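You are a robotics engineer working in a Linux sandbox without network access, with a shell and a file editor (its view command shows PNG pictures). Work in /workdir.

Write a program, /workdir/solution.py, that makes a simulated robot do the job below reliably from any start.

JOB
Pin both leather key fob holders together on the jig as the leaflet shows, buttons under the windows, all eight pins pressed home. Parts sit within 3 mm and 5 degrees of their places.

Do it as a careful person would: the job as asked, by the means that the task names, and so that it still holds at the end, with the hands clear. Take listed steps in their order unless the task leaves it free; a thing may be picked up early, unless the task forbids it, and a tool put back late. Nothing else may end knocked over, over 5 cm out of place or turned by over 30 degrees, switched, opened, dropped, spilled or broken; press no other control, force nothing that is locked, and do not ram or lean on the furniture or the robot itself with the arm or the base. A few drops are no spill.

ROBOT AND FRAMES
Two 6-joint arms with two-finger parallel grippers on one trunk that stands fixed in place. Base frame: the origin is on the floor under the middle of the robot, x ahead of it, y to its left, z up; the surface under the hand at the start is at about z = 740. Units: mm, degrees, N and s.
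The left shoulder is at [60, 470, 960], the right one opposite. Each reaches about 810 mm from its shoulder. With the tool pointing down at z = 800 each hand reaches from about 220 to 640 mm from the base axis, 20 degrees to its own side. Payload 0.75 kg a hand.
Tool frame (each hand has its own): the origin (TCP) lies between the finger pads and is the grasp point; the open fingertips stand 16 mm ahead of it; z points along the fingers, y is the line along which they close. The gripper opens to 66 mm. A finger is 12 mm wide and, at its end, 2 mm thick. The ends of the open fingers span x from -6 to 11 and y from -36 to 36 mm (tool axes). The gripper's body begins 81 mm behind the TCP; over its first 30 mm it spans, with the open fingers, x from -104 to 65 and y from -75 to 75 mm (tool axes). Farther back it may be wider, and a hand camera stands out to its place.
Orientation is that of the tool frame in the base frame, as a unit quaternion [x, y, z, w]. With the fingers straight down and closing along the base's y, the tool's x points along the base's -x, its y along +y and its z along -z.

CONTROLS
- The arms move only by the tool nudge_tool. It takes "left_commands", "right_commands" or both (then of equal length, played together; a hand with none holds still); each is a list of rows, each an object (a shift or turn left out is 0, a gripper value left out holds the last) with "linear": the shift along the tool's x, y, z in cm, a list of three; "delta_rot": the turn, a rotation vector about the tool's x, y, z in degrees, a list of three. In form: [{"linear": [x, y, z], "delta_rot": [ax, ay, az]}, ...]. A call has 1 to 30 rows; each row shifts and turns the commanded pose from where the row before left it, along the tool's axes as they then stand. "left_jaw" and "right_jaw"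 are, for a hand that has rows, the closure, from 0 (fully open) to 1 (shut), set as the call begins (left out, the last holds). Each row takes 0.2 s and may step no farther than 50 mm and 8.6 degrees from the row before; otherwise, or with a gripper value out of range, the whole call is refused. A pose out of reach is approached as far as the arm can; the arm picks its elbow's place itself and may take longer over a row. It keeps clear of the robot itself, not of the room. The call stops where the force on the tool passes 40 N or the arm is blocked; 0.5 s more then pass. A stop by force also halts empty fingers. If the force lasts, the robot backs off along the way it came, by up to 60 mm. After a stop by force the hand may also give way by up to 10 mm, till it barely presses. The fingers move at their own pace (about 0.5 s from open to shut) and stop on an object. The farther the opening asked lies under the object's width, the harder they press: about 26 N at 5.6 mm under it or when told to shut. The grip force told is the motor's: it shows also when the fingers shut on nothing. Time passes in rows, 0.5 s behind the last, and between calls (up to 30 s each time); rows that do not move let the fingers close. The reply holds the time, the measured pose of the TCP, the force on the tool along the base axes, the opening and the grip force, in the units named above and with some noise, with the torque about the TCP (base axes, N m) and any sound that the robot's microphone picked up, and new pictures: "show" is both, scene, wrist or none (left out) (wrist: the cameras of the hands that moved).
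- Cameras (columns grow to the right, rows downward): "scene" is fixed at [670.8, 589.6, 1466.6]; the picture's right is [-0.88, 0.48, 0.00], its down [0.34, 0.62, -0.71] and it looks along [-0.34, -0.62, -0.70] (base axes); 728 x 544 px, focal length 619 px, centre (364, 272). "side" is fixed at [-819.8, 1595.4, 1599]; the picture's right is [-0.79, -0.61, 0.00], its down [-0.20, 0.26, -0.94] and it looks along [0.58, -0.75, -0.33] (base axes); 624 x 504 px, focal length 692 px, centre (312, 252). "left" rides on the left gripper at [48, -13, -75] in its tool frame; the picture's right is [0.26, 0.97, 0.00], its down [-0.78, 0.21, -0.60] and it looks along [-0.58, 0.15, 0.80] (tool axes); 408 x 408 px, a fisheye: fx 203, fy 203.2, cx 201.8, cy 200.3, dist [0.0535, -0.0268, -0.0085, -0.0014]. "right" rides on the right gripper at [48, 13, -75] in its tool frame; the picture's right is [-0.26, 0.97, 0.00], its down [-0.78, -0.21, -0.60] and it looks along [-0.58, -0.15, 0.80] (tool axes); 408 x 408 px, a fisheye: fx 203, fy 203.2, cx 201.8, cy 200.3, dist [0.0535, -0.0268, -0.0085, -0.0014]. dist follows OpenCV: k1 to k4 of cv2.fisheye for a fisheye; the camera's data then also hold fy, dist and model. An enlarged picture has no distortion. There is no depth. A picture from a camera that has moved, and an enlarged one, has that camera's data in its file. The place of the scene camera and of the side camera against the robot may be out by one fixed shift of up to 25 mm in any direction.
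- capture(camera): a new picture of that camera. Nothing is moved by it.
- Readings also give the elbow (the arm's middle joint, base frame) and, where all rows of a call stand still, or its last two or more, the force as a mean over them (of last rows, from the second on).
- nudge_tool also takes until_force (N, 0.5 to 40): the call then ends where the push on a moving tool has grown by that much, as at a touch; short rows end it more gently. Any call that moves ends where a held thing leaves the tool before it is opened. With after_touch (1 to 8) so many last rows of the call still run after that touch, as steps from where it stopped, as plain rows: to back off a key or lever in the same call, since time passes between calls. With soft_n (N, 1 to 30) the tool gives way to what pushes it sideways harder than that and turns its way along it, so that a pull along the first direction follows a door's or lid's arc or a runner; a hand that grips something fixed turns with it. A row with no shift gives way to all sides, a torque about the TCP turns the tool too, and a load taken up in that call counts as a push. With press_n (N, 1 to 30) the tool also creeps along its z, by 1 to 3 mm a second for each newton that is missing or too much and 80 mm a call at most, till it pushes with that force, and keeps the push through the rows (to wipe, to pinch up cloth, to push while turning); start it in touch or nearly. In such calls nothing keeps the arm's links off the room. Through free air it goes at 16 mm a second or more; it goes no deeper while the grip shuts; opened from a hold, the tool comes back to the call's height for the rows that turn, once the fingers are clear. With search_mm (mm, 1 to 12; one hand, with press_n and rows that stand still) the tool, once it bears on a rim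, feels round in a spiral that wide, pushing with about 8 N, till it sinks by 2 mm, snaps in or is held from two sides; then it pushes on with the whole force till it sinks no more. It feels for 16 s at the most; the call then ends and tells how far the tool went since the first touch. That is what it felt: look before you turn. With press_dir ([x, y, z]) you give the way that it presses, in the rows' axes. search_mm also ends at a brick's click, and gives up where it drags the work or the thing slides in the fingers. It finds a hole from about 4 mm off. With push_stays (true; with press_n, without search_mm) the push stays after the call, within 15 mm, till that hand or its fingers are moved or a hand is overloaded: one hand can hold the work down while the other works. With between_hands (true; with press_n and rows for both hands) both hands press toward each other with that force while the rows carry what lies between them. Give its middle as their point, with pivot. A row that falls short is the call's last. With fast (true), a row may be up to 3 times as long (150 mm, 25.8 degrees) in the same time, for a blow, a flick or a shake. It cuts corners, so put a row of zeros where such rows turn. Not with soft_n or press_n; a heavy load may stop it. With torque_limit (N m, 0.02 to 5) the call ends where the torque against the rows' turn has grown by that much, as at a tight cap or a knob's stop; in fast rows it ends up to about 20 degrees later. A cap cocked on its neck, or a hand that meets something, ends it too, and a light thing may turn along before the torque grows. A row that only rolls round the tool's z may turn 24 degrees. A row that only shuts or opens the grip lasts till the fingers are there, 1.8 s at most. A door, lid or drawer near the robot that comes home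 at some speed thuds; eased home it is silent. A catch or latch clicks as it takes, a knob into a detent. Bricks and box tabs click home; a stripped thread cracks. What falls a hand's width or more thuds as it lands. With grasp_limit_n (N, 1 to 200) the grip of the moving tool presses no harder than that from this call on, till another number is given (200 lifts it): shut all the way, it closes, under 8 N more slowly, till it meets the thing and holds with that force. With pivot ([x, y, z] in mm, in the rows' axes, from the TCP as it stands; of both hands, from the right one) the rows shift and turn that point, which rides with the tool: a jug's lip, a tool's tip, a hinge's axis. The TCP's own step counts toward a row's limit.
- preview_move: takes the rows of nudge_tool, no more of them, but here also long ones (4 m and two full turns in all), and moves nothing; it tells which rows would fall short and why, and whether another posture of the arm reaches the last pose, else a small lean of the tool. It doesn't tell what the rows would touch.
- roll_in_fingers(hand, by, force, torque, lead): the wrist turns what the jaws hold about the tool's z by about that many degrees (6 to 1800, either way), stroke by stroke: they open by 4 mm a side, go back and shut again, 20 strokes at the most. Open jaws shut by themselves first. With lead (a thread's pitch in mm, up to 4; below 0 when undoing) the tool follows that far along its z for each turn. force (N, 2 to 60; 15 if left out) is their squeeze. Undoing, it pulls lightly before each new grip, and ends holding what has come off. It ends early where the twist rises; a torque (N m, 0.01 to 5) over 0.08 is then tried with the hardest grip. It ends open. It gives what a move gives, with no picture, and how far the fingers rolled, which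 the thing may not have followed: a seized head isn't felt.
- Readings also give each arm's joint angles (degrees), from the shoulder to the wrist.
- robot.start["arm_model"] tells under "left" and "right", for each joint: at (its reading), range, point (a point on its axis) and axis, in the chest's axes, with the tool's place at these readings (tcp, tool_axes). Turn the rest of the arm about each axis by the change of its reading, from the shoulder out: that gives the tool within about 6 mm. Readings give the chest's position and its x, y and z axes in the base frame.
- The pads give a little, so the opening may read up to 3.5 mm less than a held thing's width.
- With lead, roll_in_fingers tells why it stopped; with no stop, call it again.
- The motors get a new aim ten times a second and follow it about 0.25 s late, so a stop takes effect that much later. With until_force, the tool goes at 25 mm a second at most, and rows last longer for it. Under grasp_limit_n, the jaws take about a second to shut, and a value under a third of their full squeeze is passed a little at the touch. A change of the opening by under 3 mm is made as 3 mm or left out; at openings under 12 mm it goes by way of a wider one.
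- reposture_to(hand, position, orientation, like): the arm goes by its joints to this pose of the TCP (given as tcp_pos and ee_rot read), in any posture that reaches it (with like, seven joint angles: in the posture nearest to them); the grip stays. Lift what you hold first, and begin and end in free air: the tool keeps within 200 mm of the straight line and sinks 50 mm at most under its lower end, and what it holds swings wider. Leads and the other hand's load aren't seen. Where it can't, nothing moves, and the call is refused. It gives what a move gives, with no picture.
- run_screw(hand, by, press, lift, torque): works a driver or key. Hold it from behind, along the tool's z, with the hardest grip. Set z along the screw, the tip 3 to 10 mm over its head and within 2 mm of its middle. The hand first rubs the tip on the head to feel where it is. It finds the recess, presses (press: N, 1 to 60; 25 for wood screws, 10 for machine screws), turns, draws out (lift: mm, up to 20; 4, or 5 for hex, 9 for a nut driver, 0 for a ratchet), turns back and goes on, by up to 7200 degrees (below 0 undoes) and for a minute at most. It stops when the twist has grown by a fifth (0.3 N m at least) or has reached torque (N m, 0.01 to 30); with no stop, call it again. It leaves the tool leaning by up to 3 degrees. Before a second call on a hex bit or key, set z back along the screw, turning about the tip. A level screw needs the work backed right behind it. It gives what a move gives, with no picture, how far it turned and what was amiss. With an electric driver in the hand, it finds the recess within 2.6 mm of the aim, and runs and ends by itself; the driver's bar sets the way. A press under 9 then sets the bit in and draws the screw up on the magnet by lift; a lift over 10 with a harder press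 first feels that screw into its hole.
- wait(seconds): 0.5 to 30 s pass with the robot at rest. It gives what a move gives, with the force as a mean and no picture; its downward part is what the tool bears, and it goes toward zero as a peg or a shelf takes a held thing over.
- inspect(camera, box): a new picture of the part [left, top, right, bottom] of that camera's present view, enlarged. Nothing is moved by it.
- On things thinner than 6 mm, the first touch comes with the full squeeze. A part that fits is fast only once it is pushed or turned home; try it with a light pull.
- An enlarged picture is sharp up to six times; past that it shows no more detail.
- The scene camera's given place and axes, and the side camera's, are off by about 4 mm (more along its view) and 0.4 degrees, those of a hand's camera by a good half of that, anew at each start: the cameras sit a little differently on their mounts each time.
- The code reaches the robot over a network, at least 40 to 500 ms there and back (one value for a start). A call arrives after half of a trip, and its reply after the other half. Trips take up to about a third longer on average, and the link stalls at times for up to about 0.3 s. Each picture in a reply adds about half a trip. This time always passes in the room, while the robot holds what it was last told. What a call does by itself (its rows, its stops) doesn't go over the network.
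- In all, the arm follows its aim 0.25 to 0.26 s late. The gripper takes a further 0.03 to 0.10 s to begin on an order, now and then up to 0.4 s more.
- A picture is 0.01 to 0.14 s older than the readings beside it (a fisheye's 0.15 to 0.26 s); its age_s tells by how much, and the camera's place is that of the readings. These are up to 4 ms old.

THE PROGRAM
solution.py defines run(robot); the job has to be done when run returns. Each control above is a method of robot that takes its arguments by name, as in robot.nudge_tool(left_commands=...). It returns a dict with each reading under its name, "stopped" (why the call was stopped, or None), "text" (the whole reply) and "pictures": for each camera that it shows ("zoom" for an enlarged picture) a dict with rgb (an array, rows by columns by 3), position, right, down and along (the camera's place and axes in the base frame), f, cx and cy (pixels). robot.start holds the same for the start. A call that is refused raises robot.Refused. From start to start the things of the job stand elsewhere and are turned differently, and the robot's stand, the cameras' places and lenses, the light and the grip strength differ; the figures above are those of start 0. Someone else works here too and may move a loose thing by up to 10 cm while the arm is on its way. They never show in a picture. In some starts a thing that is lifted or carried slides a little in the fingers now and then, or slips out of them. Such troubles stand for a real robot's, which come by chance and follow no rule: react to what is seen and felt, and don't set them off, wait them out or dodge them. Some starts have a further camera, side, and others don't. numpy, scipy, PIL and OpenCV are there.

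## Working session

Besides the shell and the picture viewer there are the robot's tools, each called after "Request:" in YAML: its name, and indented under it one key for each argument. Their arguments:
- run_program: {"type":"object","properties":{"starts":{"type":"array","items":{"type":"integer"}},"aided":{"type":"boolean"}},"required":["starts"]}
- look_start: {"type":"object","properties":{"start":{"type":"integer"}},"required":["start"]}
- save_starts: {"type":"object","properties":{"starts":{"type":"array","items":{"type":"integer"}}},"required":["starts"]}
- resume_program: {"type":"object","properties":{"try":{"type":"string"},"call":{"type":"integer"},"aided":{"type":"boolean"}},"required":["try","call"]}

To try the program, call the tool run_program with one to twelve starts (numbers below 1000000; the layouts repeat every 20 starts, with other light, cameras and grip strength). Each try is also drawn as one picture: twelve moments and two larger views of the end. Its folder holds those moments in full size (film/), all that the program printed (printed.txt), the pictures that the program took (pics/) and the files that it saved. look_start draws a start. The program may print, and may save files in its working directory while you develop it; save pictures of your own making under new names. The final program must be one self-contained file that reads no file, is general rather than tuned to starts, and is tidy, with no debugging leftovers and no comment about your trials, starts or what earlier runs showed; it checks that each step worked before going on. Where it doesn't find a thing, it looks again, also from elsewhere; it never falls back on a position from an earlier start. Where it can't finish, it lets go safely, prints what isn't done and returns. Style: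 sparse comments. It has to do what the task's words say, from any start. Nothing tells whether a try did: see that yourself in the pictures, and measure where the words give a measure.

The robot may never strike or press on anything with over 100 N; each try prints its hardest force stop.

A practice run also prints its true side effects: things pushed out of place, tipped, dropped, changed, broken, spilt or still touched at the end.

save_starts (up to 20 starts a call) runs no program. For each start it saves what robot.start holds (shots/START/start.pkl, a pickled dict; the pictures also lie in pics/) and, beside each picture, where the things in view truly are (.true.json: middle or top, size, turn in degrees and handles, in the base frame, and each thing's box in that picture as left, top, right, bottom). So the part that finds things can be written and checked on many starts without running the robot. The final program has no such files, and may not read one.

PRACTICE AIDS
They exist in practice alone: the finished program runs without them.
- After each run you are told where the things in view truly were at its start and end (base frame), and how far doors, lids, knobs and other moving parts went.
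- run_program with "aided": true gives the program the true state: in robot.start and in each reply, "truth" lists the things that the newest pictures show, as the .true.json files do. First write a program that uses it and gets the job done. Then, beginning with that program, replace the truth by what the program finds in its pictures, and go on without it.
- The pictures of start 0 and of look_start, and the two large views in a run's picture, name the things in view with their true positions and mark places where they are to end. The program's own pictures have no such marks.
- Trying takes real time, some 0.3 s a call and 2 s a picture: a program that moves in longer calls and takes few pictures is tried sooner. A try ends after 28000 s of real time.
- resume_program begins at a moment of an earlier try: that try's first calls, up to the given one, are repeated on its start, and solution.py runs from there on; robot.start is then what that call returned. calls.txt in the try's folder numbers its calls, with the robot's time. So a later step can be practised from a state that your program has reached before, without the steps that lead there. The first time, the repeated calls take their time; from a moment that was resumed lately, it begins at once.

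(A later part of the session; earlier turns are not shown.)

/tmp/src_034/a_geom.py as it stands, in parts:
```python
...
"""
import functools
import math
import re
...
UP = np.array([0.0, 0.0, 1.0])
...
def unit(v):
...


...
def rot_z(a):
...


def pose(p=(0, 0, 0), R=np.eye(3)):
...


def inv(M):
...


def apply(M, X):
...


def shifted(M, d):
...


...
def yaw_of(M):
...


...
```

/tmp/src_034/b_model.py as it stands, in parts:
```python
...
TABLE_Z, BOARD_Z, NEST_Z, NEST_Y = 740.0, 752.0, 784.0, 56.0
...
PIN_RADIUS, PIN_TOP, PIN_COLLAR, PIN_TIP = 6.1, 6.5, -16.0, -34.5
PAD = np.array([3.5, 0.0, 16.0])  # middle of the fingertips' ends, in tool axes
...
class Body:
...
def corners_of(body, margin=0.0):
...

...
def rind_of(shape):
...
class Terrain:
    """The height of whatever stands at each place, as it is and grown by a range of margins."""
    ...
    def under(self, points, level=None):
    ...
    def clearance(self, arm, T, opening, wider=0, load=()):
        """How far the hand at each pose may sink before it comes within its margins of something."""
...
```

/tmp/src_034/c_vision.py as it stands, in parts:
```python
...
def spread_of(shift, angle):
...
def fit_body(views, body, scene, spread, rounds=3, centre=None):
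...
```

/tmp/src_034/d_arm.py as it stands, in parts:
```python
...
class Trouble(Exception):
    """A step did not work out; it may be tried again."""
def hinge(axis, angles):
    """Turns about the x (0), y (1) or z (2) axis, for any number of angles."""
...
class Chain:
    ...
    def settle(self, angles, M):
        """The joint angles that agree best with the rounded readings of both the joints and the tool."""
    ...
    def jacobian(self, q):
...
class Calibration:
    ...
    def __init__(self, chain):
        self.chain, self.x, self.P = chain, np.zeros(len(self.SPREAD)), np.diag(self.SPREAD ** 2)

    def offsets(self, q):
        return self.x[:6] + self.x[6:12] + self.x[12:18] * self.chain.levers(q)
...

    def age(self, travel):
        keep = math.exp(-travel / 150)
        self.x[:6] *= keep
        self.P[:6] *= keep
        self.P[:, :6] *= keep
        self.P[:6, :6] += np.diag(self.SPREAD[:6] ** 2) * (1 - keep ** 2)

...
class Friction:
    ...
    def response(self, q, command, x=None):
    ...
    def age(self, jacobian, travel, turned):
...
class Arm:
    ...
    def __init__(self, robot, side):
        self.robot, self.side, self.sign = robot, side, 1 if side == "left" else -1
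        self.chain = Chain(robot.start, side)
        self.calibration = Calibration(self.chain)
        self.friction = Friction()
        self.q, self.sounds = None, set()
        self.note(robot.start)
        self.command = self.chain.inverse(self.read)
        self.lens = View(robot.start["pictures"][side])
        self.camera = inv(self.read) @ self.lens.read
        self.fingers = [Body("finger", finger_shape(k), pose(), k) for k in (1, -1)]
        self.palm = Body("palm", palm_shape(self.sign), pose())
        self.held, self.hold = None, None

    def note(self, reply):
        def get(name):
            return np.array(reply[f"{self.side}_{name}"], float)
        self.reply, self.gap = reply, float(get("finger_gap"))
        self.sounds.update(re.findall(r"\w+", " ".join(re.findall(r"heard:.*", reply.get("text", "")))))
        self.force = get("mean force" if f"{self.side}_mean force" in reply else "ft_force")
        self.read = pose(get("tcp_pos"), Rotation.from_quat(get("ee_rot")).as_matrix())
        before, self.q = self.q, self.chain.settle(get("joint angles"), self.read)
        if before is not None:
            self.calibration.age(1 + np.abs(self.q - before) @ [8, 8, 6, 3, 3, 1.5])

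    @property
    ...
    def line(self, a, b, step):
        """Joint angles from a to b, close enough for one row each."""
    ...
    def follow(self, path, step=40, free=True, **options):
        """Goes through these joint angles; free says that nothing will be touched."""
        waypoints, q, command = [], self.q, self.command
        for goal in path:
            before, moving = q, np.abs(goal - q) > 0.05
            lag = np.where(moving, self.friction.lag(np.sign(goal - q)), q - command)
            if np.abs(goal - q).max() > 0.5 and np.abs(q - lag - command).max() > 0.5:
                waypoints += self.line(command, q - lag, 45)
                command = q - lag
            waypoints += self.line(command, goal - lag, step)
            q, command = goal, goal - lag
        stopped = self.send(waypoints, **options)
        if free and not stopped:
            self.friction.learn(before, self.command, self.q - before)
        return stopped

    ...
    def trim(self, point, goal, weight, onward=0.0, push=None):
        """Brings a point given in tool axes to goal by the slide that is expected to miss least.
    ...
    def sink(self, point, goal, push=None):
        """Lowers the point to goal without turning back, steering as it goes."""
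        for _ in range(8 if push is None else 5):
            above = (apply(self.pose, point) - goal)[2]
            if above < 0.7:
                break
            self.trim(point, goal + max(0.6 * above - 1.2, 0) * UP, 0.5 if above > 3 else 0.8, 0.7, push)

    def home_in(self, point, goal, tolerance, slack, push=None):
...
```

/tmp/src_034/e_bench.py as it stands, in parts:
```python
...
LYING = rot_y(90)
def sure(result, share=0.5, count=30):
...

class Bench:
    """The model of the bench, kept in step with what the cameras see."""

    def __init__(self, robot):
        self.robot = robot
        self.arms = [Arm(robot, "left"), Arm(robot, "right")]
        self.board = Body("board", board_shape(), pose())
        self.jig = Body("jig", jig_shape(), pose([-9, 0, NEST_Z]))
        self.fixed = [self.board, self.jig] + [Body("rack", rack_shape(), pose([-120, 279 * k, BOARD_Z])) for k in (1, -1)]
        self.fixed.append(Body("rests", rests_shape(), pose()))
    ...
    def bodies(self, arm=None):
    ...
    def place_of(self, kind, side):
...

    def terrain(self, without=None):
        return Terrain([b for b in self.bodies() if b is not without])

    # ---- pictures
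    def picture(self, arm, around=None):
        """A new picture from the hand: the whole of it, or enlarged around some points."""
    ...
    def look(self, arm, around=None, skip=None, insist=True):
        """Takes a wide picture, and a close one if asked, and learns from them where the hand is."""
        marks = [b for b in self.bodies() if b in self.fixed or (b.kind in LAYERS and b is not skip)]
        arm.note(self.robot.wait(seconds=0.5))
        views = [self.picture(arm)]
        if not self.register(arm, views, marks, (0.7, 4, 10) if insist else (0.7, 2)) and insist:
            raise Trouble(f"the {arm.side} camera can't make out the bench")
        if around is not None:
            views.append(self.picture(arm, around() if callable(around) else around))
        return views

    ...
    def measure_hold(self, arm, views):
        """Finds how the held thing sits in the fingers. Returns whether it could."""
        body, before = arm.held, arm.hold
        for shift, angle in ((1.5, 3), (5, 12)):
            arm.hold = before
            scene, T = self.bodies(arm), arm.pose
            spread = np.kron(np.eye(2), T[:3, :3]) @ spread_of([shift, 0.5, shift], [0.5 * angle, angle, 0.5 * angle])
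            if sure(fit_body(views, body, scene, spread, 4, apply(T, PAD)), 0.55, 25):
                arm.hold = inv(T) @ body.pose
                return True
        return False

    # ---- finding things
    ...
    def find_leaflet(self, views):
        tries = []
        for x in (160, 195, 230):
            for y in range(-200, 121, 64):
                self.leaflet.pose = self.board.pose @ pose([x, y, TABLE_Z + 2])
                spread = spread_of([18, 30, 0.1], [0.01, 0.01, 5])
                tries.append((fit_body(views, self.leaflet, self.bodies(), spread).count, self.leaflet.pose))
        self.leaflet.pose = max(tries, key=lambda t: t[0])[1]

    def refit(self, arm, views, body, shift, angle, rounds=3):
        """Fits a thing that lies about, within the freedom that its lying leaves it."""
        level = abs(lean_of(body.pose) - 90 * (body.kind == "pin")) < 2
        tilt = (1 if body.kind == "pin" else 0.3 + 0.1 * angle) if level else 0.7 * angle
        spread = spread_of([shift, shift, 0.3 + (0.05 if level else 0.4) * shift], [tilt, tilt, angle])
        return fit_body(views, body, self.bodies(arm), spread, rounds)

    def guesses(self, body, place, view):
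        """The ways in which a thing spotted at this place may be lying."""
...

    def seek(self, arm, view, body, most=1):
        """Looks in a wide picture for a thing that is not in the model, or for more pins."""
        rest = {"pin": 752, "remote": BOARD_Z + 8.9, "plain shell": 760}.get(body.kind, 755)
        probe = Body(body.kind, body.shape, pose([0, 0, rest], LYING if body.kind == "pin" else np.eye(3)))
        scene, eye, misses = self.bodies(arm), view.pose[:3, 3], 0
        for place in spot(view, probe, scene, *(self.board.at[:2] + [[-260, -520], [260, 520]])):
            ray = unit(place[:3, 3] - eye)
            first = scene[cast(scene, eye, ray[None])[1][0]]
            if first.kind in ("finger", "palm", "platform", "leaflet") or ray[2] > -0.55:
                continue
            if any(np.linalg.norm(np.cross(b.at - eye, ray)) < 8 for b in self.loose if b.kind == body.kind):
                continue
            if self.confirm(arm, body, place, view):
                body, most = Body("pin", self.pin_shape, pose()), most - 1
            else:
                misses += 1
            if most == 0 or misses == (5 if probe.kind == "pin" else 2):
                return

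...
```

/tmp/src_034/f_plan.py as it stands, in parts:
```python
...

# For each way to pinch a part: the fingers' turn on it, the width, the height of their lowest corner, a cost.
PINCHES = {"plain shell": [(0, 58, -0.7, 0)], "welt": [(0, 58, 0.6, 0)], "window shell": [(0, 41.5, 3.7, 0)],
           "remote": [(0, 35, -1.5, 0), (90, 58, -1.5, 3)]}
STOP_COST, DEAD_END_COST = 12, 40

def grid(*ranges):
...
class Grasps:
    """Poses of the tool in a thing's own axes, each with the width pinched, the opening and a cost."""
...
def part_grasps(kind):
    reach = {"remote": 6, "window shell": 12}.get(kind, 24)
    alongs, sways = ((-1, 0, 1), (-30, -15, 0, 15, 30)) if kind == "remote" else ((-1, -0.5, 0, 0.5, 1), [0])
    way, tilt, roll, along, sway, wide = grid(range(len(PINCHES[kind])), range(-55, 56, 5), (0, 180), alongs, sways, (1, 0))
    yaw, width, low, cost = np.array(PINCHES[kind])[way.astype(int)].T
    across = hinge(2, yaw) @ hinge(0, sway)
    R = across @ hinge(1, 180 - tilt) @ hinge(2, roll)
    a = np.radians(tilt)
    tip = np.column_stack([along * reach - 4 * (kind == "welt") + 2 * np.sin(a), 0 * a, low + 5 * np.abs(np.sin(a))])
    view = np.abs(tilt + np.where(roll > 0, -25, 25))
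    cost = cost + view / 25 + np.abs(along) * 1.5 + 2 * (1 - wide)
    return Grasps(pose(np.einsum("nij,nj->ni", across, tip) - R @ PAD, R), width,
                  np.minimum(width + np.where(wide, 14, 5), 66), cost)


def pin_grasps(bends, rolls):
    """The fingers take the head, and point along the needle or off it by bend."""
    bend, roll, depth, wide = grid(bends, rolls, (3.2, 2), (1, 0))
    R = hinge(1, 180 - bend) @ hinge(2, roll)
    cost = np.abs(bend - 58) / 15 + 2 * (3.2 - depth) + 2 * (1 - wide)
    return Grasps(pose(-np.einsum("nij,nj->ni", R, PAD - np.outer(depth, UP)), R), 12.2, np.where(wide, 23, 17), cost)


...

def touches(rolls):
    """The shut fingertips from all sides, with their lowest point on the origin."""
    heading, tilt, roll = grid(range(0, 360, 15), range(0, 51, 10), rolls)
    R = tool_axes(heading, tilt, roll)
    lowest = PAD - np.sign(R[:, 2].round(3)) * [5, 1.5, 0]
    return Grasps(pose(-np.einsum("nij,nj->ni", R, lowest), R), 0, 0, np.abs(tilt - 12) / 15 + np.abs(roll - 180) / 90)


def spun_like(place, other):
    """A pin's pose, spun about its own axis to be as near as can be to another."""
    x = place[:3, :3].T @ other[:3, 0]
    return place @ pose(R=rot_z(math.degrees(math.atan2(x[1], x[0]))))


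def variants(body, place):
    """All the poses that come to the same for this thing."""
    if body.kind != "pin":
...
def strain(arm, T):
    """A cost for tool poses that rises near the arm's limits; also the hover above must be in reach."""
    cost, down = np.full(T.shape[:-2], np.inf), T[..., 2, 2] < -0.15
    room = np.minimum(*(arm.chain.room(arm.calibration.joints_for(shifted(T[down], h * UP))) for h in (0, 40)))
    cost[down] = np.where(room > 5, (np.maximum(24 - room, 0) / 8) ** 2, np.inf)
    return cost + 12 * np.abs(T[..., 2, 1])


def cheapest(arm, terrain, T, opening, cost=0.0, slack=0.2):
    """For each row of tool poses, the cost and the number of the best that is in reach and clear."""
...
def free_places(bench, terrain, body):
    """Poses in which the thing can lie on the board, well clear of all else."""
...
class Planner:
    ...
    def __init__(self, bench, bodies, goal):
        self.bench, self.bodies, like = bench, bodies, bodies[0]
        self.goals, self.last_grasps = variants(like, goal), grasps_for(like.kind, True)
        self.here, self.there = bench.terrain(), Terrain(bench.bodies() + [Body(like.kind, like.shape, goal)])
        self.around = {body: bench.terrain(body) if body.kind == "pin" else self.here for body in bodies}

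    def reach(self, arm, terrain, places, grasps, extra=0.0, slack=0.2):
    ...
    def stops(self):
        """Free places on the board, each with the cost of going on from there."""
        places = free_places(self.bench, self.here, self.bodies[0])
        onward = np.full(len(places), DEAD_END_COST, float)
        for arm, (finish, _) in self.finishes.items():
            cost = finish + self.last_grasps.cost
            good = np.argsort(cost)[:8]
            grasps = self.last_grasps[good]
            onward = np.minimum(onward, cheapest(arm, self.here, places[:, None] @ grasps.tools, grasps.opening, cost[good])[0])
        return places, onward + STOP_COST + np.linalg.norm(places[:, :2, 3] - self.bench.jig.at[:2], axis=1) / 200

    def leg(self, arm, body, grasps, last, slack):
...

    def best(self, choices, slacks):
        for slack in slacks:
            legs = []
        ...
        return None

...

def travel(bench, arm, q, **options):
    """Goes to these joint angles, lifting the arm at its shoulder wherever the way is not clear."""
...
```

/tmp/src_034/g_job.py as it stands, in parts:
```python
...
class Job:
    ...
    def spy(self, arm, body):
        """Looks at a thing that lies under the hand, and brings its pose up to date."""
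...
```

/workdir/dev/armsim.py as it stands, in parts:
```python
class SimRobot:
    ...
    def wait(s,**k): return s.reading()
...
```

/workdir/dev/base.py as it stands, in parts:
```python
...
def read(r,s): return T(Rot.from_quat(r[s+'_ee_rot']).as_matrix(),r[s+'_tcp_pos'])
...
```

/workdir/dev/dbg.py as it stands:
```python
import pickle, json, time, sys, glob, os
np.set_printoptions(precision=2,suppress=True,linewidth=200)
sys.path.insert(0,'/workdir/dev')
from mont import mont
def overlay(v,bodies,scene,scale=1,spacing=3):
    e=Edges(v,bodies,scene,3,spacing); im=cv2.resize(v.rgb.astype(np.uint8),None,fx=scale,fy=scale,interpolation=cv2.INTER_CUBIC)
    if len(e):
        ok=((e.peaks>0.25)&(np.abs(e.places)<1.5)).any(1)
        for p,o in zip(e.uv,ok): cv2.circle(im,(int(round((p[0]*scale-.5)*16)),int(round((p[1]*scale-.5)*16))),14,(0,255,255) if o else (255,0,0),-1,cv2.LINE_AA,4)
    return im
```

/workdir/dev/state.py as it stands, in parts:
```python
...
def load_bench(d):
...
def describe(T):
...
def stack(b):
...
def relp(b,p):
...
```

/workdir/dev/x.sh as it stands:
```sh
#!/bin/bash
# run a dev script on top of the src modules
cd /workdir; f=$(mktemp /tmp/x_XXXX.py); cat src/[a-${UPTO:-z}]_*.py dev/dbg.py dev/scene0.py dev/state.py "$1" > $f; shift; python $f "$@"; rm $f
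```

View /tmp/a.png

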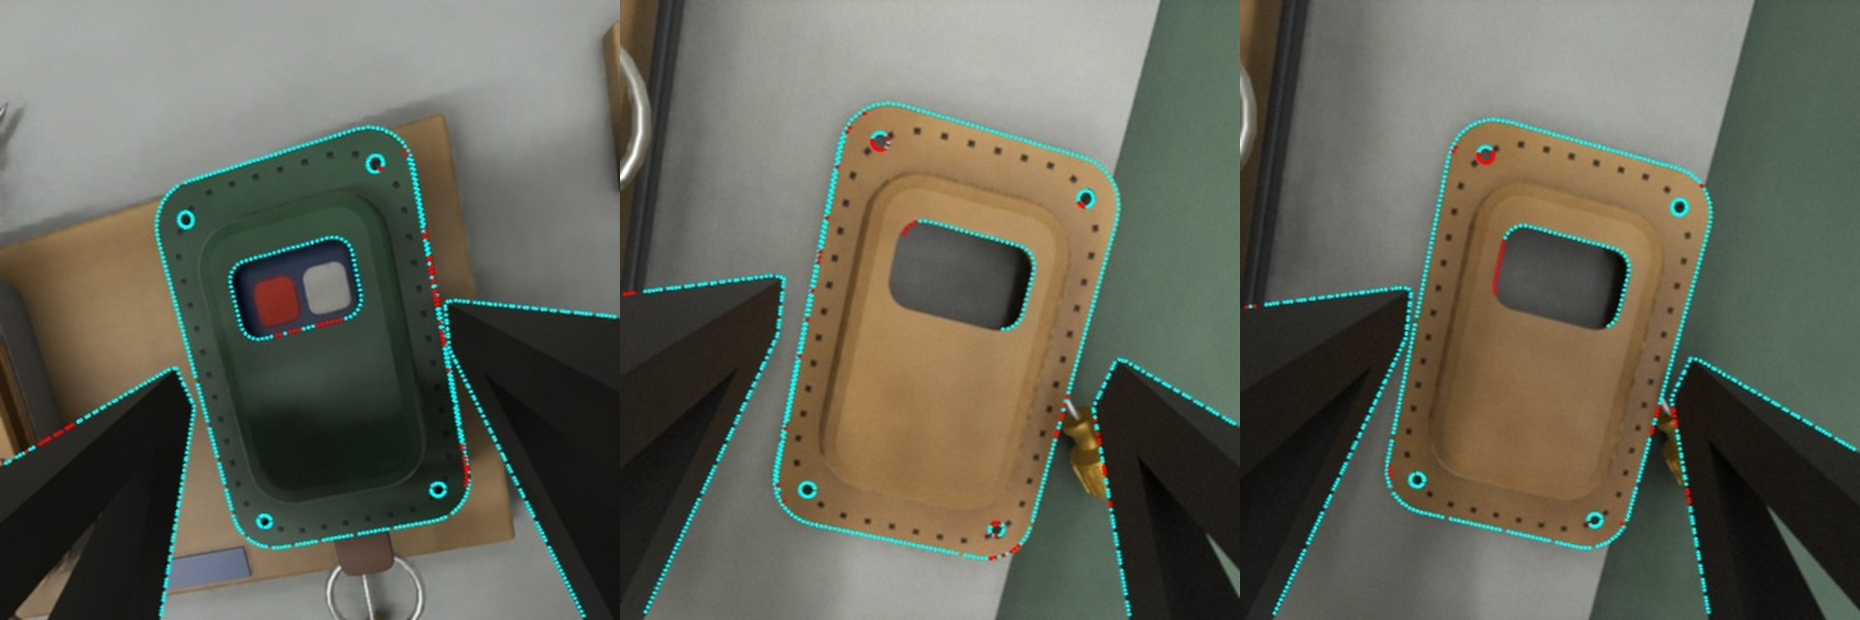

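```bash
cd /workdir; time dev/x.sh /tmp/t9.py; cat dev/e_survey.py | head -40
```

```text
0 early [-176.   61.  746.] head -73 pitch -0 {'head': inf, 'collar': inf, 'ends': inf}
0 early [-177.   11.  746.] head 89 pitch 0 {'head': inf, 'collar': inf, 'ends': inf}
0 early [ 63.  48. 758.] head -52 pitch 0 {'head': inf, 'collar': 17.4, 'ends': inf}
0 early [-178.  297.  746.] head -48 pitch 0 {'head': inf, 'collar': inf, 'ends': inf}
0 built [-176.   61.  746.] head -73 pitch -0 {'head': inf, 'collar': inf, 'ends': inf}
0 built [-177.   11.  746.] head 89 pitch 0 {'head': inf, 'collar': inf, 'ends': inf}
0 built [ 63.  48. 758.] head -52 pitch 0 {'head': inf, 'collar': inf, 'ends': inf}
0 built [-178.  297.  746.] head -48 pitch 0 {'head': inf, 'collar': inf, 'ends': inf}
1 early [-179.  -10.  746.] head 76 pitch 0 {'head': inf, 'collar': inf, 'ends': inf}
1 early [-110. -190.  758.] head 157 pitch 0 {'head': inf, 'collar': 10.4, 'ends': inf}
1 early [-141.  303.  758.] head -124 pitch -0 {'head': inf, 'collar': 7.0, 'ends': inf}
1 built [-179.  -10.  746.] head 76 pitch 0 {'head': inf, 'collar': inf, 'ends': inf}
1 built [-110. -190.  758.] head 157 pitch 0 {'head': inf, 'collar': 5.0, 'ends': inf}
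1 built [-141.  303.  758.] head -124 pitch -0 {'head': inf, 'collar': 7.0, 'ends': inf}
2 early [-118.  195.  758.] head -49 pitch -0 {'head': inf, 'collar': 4.0, 'ends': inf}
2 early [-99. 328. 758.] head 41 pitch 0 {'head': inf, 'collar': 4.0, 'ends': inf}
2 built [-118.  195.  758.] head -49 pitch -0 {'head': inf, 'collar': 4.0, 'ends': inf}
2 built [-99. 328. 758.] head 41 pitch 0 {'head': inf, 'collar': 4.0, 'ends': inf}
3 early [ 125. -155.  746.] head -76 pitch -0 {'head': inf, 'collar': inf, 'ends': inf}
3 early [-175.  231.  746.] head 150 pitch -0 {'head': inf, 'collar': 4.0, 'ends': inf}
3 built [ 125. -155.  746.] head -76 pitch -0 {'head': inf, 'collar': inf, 'ends': inf}
3 built [-175.  231.  746.] head 150 pitch -0 {'head': inf, 'collar': 4.0, 'ends': inf}
4 early [-180.  102.  746.] head -62 pitch -0 {'head': inf, 'collar': inf, 'ends': inf}
4 early [ -96. -248.  758.] head -104 pitch -0 {'head': inf, 'collar': inf, 'ends': inf}
4 built [-180.  102.  746.] head -62 pitch -0 {'head': inf, 'collar': inf, 'ends': inf}
4 built [ -96. -248.  758.] head -104 pitch -0 {'head': inf, 'collar': inf, 'ends': inf}
7 early [ -97. -264.  758.] head 69 pitch 0 {'head': inf, 'collar': 7.1, 'ends': 5.0}
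7 built [ -97. -264.  758.] head 69 pitch 0 {'head': inf, 'collar': 7.1, 'ends': 5.0}
12 early [-173.  183.  747.] head 88 pitch 25 {'head': inf, 'collar': inf, 'ends': inf}
12 early [-173. -287.  746.] head -88 pitch 0 {'head': inf, 'collar': inf, 'ends': inf}
12 built [-173.  183.  747.] head 88 pitch 25 {'head': inf, 'collar': inf, 'ends': inf}
12 built [-173. -287.  746.] head -88 pitch 0 {'head': inf, 'collar': inf, 'ends': inf}
13 early [148. 279. 746.] head 6 pitch -0 {'head': inf, 'collar': inf, 'ends': inf}
13 early [ 60. -64. 758.] head 7 pitch 0 {'head': inf, 'collar': 15.3, 'ends': inf}
13 early [-140.  292.  758.] head -152 pitch -0 {'head': inf, 'collar': 4.0, 'ends': inf}
13 built [148. 279. 746.] head 6 pitch -0 {'head': inf, 'collar': inf, 'ends': inf}
13 built [ 60. -64. 758.] head 7 pitch 0 {'head': inf, 'collar': inf, 'ends': inf}
13 built [-140.  292.  758.] head -152 pitch -0 {'head': inf, 'collar': 4.0, 'ends': inf}
15 early [ 127. -185.  746.] head 76 pitch 0 {'head': inf, 'collar': 8.4, 'ends': 6.5}
15 early [-178.  -60.  746.] head 99 pitch 0 {'head': inf, 'collar': 7.1, 'ends': 4.0}
15 early [130. -84. 746.] head -50 pitch 89 {'head': inf, 'collar': inf, 'ends': inf}
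15 built [ 127. -185.  746.] head 76 pitch 0 {'head': inf, 'collar': 8.4, 'ends': 6.5}
15 built [-178.  -60.  746.] head 99 pitch 0 {'head': inf, 'collar': 7.1, 'ends': 4.0}
15 built [130. -84. 746.] head -50 pitch 89 {'head': inf, 'collar': inf, 'ends': inf}
def run(robot):
    job=JOB[0]=Job(Spy(robot)); t=time.process_time()
    try: job.survey()
    except Exception: P(traceback.format_exc())
    b=job.bench
    for a in b.arms: P(a.calibration.x)
    P('FOUND',len(b.pins),[str(x) for x in b.loose if x.kind=='remote'],'cpu',time.process_time()-t,'board',b.board.at,'leaflet',rel(b.leaflet))
    pickle.dump(dict(board=b.board.pose,leaflet=b.leaflet.pose,loose=[(x.kind,x.side,x.pose) for x in b.loose],cal=[(a.calibration.x,a.calibration.P,a.camera) for a in b.arms]),open('state.pkl','wb'))
real	0m34.689s
user	0m32.621s
sys	0m1.665s
```

```bash
cd /workdir; python - <<'X'
import re
def sub(path, old, new, count=1):
    s=open(path).read()
    assert s.count(old)>=1, (path, old)
    assert count!=1 or s.count(old)==1, (path, old, s.count(old))
    open(path,'w').write(s.replace(old,new))

sub('src/a_geom.py','import functools\n','import copy\nimport functools\n')

d='src/d_arm.py'
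sub(d,'''        self.chain, self.x, self.P = chain, np.zeros(len(self.SPREAD)), np.diag(self.SPREAD ** 2)
''','''        self.chain, self.x, self.P = chain, np.zeros(len(self.SPREAD)), np.diag(self.SPREAD ** 2)
        self.posture = np.zeros(6)
''')
sub(d,'''    def age(self, travel):
        keep = math.exp(-travel / 150)
''','''    def age(self, q):
        """The passing offsets fade with the distance from the posture in which they were learnt."""
        keep, self.posture = math.exp(-np.abs(q - self.posture) @ [8, 8, 6, 3, 3, 1.5] / 150), q
''')
sub(d,'''        before, self.q = self.q, self.chain.settle(get("joint angles"), self.read)
        if before is not None:
            self.calibration.age(1 + np.abs(self.q - before) @ [8, 8, 6, 3, 3, 1.5])
''','''        self.q = self.chain.settle(get("joint angles"), self.read)
''')
sub(d,'''        self.q, self.sounds = None, set()
''','''        self.sounds = set()
''')
sub(d,'''        self.held, self.hold = None, None
''','''        self.held, self.hold = None, None
        self.aim, self.snags = None, []  # the pose being made for, and those at which something went wrong
''')
sub(d,'''        self.force = get("mean force" if f"{self.side}_mean force" in reply else "ft_force")
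''','')
sub(d,'''                waypoints += self.line(command, q - lag, 45)
''','''                waypoints += 2 * waypoints[-1:] + self.line(command, q - lag, 45)  # dwell, then take up the play
''')
sub(d,'''        for _ in range(8 if push is None else 5):
            above = (apply(self.pose, point) - goal)[2]
            if above < 0.7:
                break
            self.trim(point, goal + max(0.6 * above - 1.2, 0) * UP, 0.5 if above > 3 else 0.8, 0.7, push)
''','''        known = copy.deepcopy(self.friction)
        for _ in range(7 if push is None else 5):
            above = (apply(self.pose, point) - goal)[2]
            if above < 0.8:
                break
            self.trim(point, goal + max(0.6 * above - 1.2, 0) * UP, 0.5 if above > 3 else 0.8, 0.7, push)
            if push is None and self.chain.jacobian(self.q)[2] @ known.response(self.q, self.command) < -5:
                self.friction = known
                raise Trouble(f"the {self.side} hand was held up")
''')

e='src/e_bench.py'
sub(e,'''    def terrain(self, without=None):
        return Terrain([b for b in self.bodies() if b is not without])
''','''    def terrain(self, without=None, ghosts=()):
        return Terrain([b for b in self.bodies() if b is not without] + list(ghosts))

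    def stacks(self):
        """The parts as they will lie on the jig."""
        return [Body(b.kind, b.shape, self.place_of(b.kind, b.side)) for b in self.parts.values()]
''')
sub(e,'''        arm.note(self.robot.wait(seconds=0.5))
        views = [self.picture(arm)]
''','''        arm.note(self.robot.wait(seconds=0.5))
        arm.calibration.age(arm.q)
        views = [self.picture(arm)]
''')
sub(e,'''        body, before = arm.held, arm.hold
        for shift, angle in ((1.5, 3), (5, 12)):
            arm.hold = before
            scene, T = self.bodies(arm), arm.pose
            spread = np.kron(np.eye(2), T[:3, :3]) @ spread_of([shift, 0.5, shift], [0.5 * angle, angle, 0.5 * angle])
            if sure(fit_body(views, body, scene, spread, 4, apply(T, PAD)), 0.55, 25):
                arm.hold = inv(T) @ body.pose
                return True
        return False
''','''        body, T, tries = arm.held, arm.pose, []
        for shift, angle in ((1.5, 3), (3, 7), (5, 14)):
            spread = np.kron(np.eye(2), T[:3, :3]) @ spread_of([shift, 0.5, shift], [0.5 * angle, angle, 0.5 * angle])
            tries.append((fit_body(views, body, self.bodies(arm), spread, 4, apply(T, PAD)), body.pose))
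            if sure(tries[-1][0], 0.65, 25):
                break
        result, place = best_of(tries)
        if sure(result, 0.45, 25):
            arm.hold = inv(T) @ place
        return sure(result, 0.45, 25)
''')
sub(e,'''class Bench:
''','''def best_of(tries):
    return max(tries, key=lambda t: t[0].count * t[0].share)


class Bench:
''')
sub(e,'''                tries.append((fit_body(views, self.leaflet, self.bodies(), spread).count, self.leaflet.pose))
        self.leaflet.pose = max(tries, key=lambda t: t[0])[1]
''','''                tries.append((fit_body(views, self.leaflet, self.bodies(), spread), self.leaflet.pose))
        self.leaflet.pose = max(tries, key=lambda t: t[0].count)[1]
''')
sub(e,'''    def refit(self, arm, views, body, shift, angle, rounds=3):
        """Fits a thing that lies about, within the freedom that its lying leaves it."""
        level''','''    def refit(self, arm, views, body, start, shift, angle):
        """Fits a thing that lies about, within the freedom that its lying leaves it. Returns the fit and the pose."""
        body.pose = start
        level''')
sub(e,'''        return fit_body(views, body, self.bodies(arm), spread, rounds)
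''','''        return fit_body(views, body, self.bodies(arm), spread, 4), body.pose
''')
sub(e,'''        tries = []
        for body.pose in self.guesses(body, place, wide):
            result = self.refit(arm, [view], body, 3, 9, 4)
            tries.append((result.count * result.share, result, body.pose))
        _, result, body.pose = max(tries, key=lambda t: t[0])
''','''        result, body.pose = best_of([self.refit(arm, [view], body, M, 3, 9) for M in self.guesses(body, place, wide)])
''')
sub(e,'''    def seek(self, arm, view, body, most=1):
''','''    def spy(self, arm, body, shift=np.zeros(3)):
        """Brings the pose of a thing under the hand up to date; it may have gone by up to shift. Returns whether it could."""
        before = body.pose
        views = self.look(arm, lambda: np.vstack([corners_of(body, 4) + k * shift for k in (0, 1)]), body, False)
        tries = [self.refit(arm, views, body, shifted(before, k * shift), 3, 4)
                 for k in np.linspace(0, 1, 1 + int(np.linalg.norm(shift) / 3.5))]
        if not sure(best_of(tries)[0], 0.65):
            tries.append(self.refit(arm, views, body, before, 7, 12))
        if not sure(best_of(tries)[0], 0.55):
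            level = rot_z(yaw_of(before)) if body.kind != "pin" else rot_z(yaw_of(before[:, 2:])) @ LYING
            tries += [self.refit(arm, views, body, M, 3, 9) for M in self.guesses(body, pose(before[:3, 3], level), views[0])]
        result, place = best_of(tries)
        found = sure(result, 0.48)
        body.pose = before if not found else spun_like(place, before) if body.kind == "pin" else place
        return found

    def track(self, arm, views, body):
        """Follows a part that may have slid on its stack. Returns whether it is still to be seen."""
        before, tries = body.pose, []
        for shift in (1, 3):
            body.pose = before
            spread = spread_of([shift, shift, 0.01], [0.01, 0.01, shift])
            tries.append((fit_body(views, body, self.bodies(arm), spread, 4), body.pose))
        result, place = best_of(tries)
        body.pose = place if sure(result, 0.45) else before
        return sure(result, 0.45)

    def seek(self, arm, view, body, most=1):
''')

f='src/f_plan.py'
sub(f,'''def spun_like(place, other):
    """A pin's pose, spun about its own axis to be as near as can be to another."""
    x = place[:3, :3].T @ other[:3, 0]
    return place @ pose(R=rot_z(math.degrees(math.atan2(x[1], x[0]))))


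''','')
sub(e,'''def best_of(tries):
''','''def spun_like(place, other):
    """A pin's pose, spun about its own axis to be as near as can be to another."""
    x = place[:3, :3].T @ other[:3, 0]
    return place @ pose(R=rot_z(math.degrees(math.atan2(x[1], x[0]))))


def best_of(tries):
''')
sub(f,'''# For each way to pinch a part: the fingers' turn on it, the width, the height of their lowest corner, a cost.
PINCHES = {"plain shell": [(0, 58, -0.7, 0)], "welt": [(0, 58, 0.6, 0)], "window shell": [(0, 41.5, 3.7, 0)],
           "remote": [(0, 35, -1.5, 0), (90, 58, -1.5, 3)]}
''','''# For each way to pinch a part: the fingers' turn on it, the width, the opening, their lowest corner's height, a cost.
PINCHES = {"plain shell": [(0, 58, 66, -0.7, 0)], "welt": [(0, 58, 66, 0.6, 0)], "window shell": [(0, 41.5, 50, 3.9, 0)],
           "remote": [(0, 35, 49, -1.5, 0), (90, 58, 66, -1.5, 3)]}
''')
sub(f,'''    yaw, width, low, cost = np.array''','''    yaw, width, opening, low, cost = np.array''')
sub(f,'''width,
                  np.minimum(width + np.where(wide, 14, 5), 66), cost)
''','''width,
                  np.where(wide, opening, width + 5), cost)
''')
s=open(f).read()
a=s.index('def pin_grasps'); b=s.index('def touches')
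s=s[:a]+'''def pin_grasps(bends, rolls, level=0.0, width=2 * PIN_RADIUS, depths=(3.2, 2), cost=0):
    """The fingers take the pin at a level along it, and point along the needle or off it by bend."""
    bend, roll, depth, wide = grid(bends, rolls, depths, (1, 0))
    R = hinge(1, 180 - bend) @ hinge(2, roll)
    cost = cost + np.abs(bend - 58) / 15 + 2 * (depths[0] - depth) + 2 * (1 - wide)
    tip = level * UP - np.einsum("nij,nj->ni", R, PAD - np.outer(depth, UP))
    return Grasps(pose(tip, R), width, width + np.where(wide, 10.8, 4.8), cost)


@functools.lru_cache(None)
def grasps_for(kind, last_leg):
    if kind != "pin":
        return part_grasps(kind)
    if last_leg:
        return pin_grasps((35, 45, 52, 60), [180])
    sets = [pin_grasps((35, 45, 52, 60, 68, 76, 90, 105, 120, 135, 150, 165), (0, 180)),
            pin_grasps((45, 60, 75, 90, 105), (0, 180), PIN_COLLAR + 0.5, 7.7, (2.5, 1.5), 4)]
    return Grasps(*(np.concatenate([vars(s)[name] for s in sets]) for name in ("tools", "width", "opening", "cost")))


'''+s[b:]
open(f,'w').write(s)
sub(f,'''    """A cost for tool poses that rises near the arm's limits; also the hover above must be in reach."""
''','''    """A cost for tool poses that rises near the arm's limits, and near poses at which something went wrong."""
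''')
sub(f,'''    return cost + 12 * np.abs(T[..., 2, 1])
''','''    for snag in arm.snags:
        near = np.linalg.norm(T[..., :3, 3] - snag[:3, 3], axis=-1) < 30
        cost += 4 * near * (np.sum(T[..., :3, :3] * snag[:3, :3], axis=(-1, -2)) > 2.7)
    return cost + 12 * np.abs(T[..., 2, 1])
''')
sub(f,'''        self.here, self.there = bench.terrain(), Terrain(bench.bodies() + [Body(like.kind, like.shape, goal)])
''','''        self.here = bench.terrain()
        self.there = bench.terrain(like if len(bodies) == 1 else None, [Body(like.kind, like.shape, goal)])
''')
sub(f,'''        places = free_places(self.bench, self.here, self.bodies[0])
''','''        later = self.bench.terrain(None, self.bench.stacks())
        places = free_places(self.bench, later, self.bodies[0])
''')
sub(f,'''cheapest(arm, self.here, places[:, None] @ grasps.tools''','''cheapest(arm, later, places[:, None] @ grasps.tools''')
s=open(f).read()
a=s.index('    def best(self'); b=s.index('def travel')
s=s[:a]+'''    def best(self, choices, slacks, may_finish):
        for slack in slacks:
            legs = []
            for last in (True, False)[not may_finish:]:
                if last or not any(leg.cost < STOP_COST + 3 for leg in legs):
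                    legs += filter(None, (self.leg(arm, body, grasps, last, slack) for arm, body, grasps in choices(last)))
            if any(np.isfinite(leg.cost) for leg in legs):
                return min(legs, key=lambda leg: leg.cost)
        return None

    def fetch(self, may_finish):
        return self.best(lambda last: [(arm, body, grasps_for(body.kind, last))
                                       for arm in self.bench.arms for body in self.bodies], (0.2, 0.8), may_finish)

    def go_on(self, arm, opening, may_finish):
        """The leg for what the hand holds, as it holds it."""
        grasps = Grasps(inv(arm.hold)[None], arm.gap, opening, 0)
        return self.best(lambda last: [(arm, arm.held, grasps)], (1.5, 4, 10), may_finish)


def boxed_in(bench, pin):
    """Whether a pin lies so near the jig that the stacks would be in the way of picking it up."""
    x, y, _ = apply(inv(bench.jig.pose), pin.at)
    if abs(x + 10) > 125 or abs(y) > 160:
        return False
    later, grasps = bench.terrain(pin, bench.stacks()), grasps_for("pin", True)
    tools = variants(pin, pin.pose) @ grasps.tools[:, None]
    cost = min(cheapest(arm, later, tools, grasps.opening[:, None])[0].min() for arm in bench.arms)
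    return cost > 10 or later.under(apply(pin.pose, rind_of(pin.shape)), 3).max() > NEST_Z - 1


def way_out(bench, arm):
    """The shortest level shift that brings the held thing out from under the welts and their rings."""
    body, T = arm.held, arm.pose
    roofs = [b for b in bench.loose if b.kind == "welt" and b is not body]
    roof, floor = Terrain(roofs), Terrain([b for b in bench.bodies() if b not in roofs])
    rind = apply(T @ arm.hold, rind_of(body.shape))
    ways = hinge(2, np.arange(0.0, 360, 30))[:, :, 0]
    for shift in [np.zeros(3)] + [length * way for length in (8, 16, 24, 32, 44) for way in ways]:
        if (roof.under(rind + shift, 3) < rind[:, 2] + 4).all():
            if not shift.any() or floor.clearance(arm, shifted(T, shift + 4 * UP)[None], arm.gap, 0, apply(inv(T), rind))[0] > 0:
                return shift
    return np.zeros(3)


def best_touch(bench, terrain, points, rolls, along=None):
    """The cost, the arm and the pose about the origin for shut fingertips that can touch all these points.

    Where along is given, the long side of their ends should lie that way.
    """
    tips, found = touches(rolls), []
    for arm in bench.arms:
        cost = tips.cost + sum(cheapest(arm, terrain, shifted(tips.tools, p)[:, None], 0)[0] for p in points)
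        if along is not None:
            cost += 12 * (1 - (tips.tools[:, :3, 0] @ along) ** 2)
        found.append((cost.min(), arm, tips.tools[cost.argmin()]))
    return min(found, key=lambda f: f[0])


def can_roll(body):
    return body.kind == "pin" and abs(body.pose[2, 2]) < 0.7


def plan_drag(bench, body, in_vain):
    """How a fingertip on a hemmed-in thing can roll or draw it into the open: cost, arm, tool, start and shift."""
    terrain, rind = bench.terrain(body), apply(body.pose, rind_of(body.shape))
    knob = apply(body.pose, [-10 * (body.kind == "remote"), 0, 0])
    if can_roll(body):
        top, ways, length = knob + PIN_RADIUS * UP, np.outer([1, -1], unit(np.cross(body.pose[:3, 2], UP))), 8
    else:
        top = rind[np.argmax(rind[:, 2] - 0.15 * np.linalg.norm(rind[:, :2] - knob[:2], axis=1))]
        ways, length = hinge(2, np.arange(0.0, 360, 30))[:, :, 0], 28
    options, floor = [], rind[:, 2].min()
    for way in ways:
        blocked = max((terrain.under(rind + k * length * way) - rind[:, 2]).max() for k in (0.3, 0.5, 0.8))
        near = [np.minimum(terrain.under(knob + k * way, level) - floor, 25) for k in (14, 25) for level in (4, 5, 6, 7)]
        tried = sum(math.dist(at, body.at) < 5 and way @ unit(shift) > 0.8 for at, shift in in_vain)
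        options.append((4 * np.clip(blocked - 1, 0, 8) + np.abs(near).mean() + 8 * tried + way[0] / 2, way))
    found = []
    for worth, way in sorted(options, key=lambda o: o[0])[:3]:
        ends = (-4, 12) if can_roll(body) else (0, length)
        cost, arm, tool = best_touch(bench, terrain, [top + k * way for k in ends], (0, 90, 180, 270),
                                     way if can_roll(body) else None)
        found.append((cost + worth, arm, tool, top, length * way))
    return min(found, key=lambda f: f[0])


'''+s[b:]
open(f,'w').write(s)
X
cat > /tmp/t10.py <<'X'
b=load_bench('runs/012_start15')
p=[p for p in b.pins if abs(p.pose[2,2])>.9][0]
print(relp(b,p),p.pose,b.leaflet.pose)
G=grasps_for('pin',False); V=variants(p,p.pose); ter=b.terrain(p)
for arm in b.arms:
    T=V@G.tools[:,None]; s=strain(arm,T); print(arm.side,np.isfinite(s).sum())
    i,j=np.nonzero(np.isfinite(s))
    if len(i):
        c=ter.clearance(arm,T[i,j],G.opening[i]); k=np.argsort(-c)[:5]
        for n in k: print(c[n],s[i[n],j[n]],describe(T[i[n],j[n]]),G.opening[i[n]])
X
dev/x.sh /tmp/t10.py
```

```text
[130. -84. 746.] head -50 pitch 89 [[  -1.     -0.01   -0.01  588.85]
 [  -0.01    1.      0.01 -158.98]
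 [   0.01    0.01   -1.    746.17]
 [   0.      0.      0.      1.  ]] [[  0.99  -0.17  -0.   659.47]
 [  0.17   0.99   0.   -93.25]
 [  0.    -0.     1.   742.  ]
 [  0.     0.     0.     1.  ]]
left 0
right 458
2.3073642615981043 4.172139789380698 head   -7 tilt  14 camz -0.2 17.0
2.2805392452163686 3.4455973392675228 head    4 tilt  14 camz -0.2 17.0
2.280539245216255 2.786496386321547 head    4 tilt  14 camz 0.2 17.0
2.241577992000907 3.4455973392675228 head    4 tilt  14 camz -0.2 23.0
2.1617150066680777 3.000233208344268 head   14 tilt  15 camz -0.3 23.0
```

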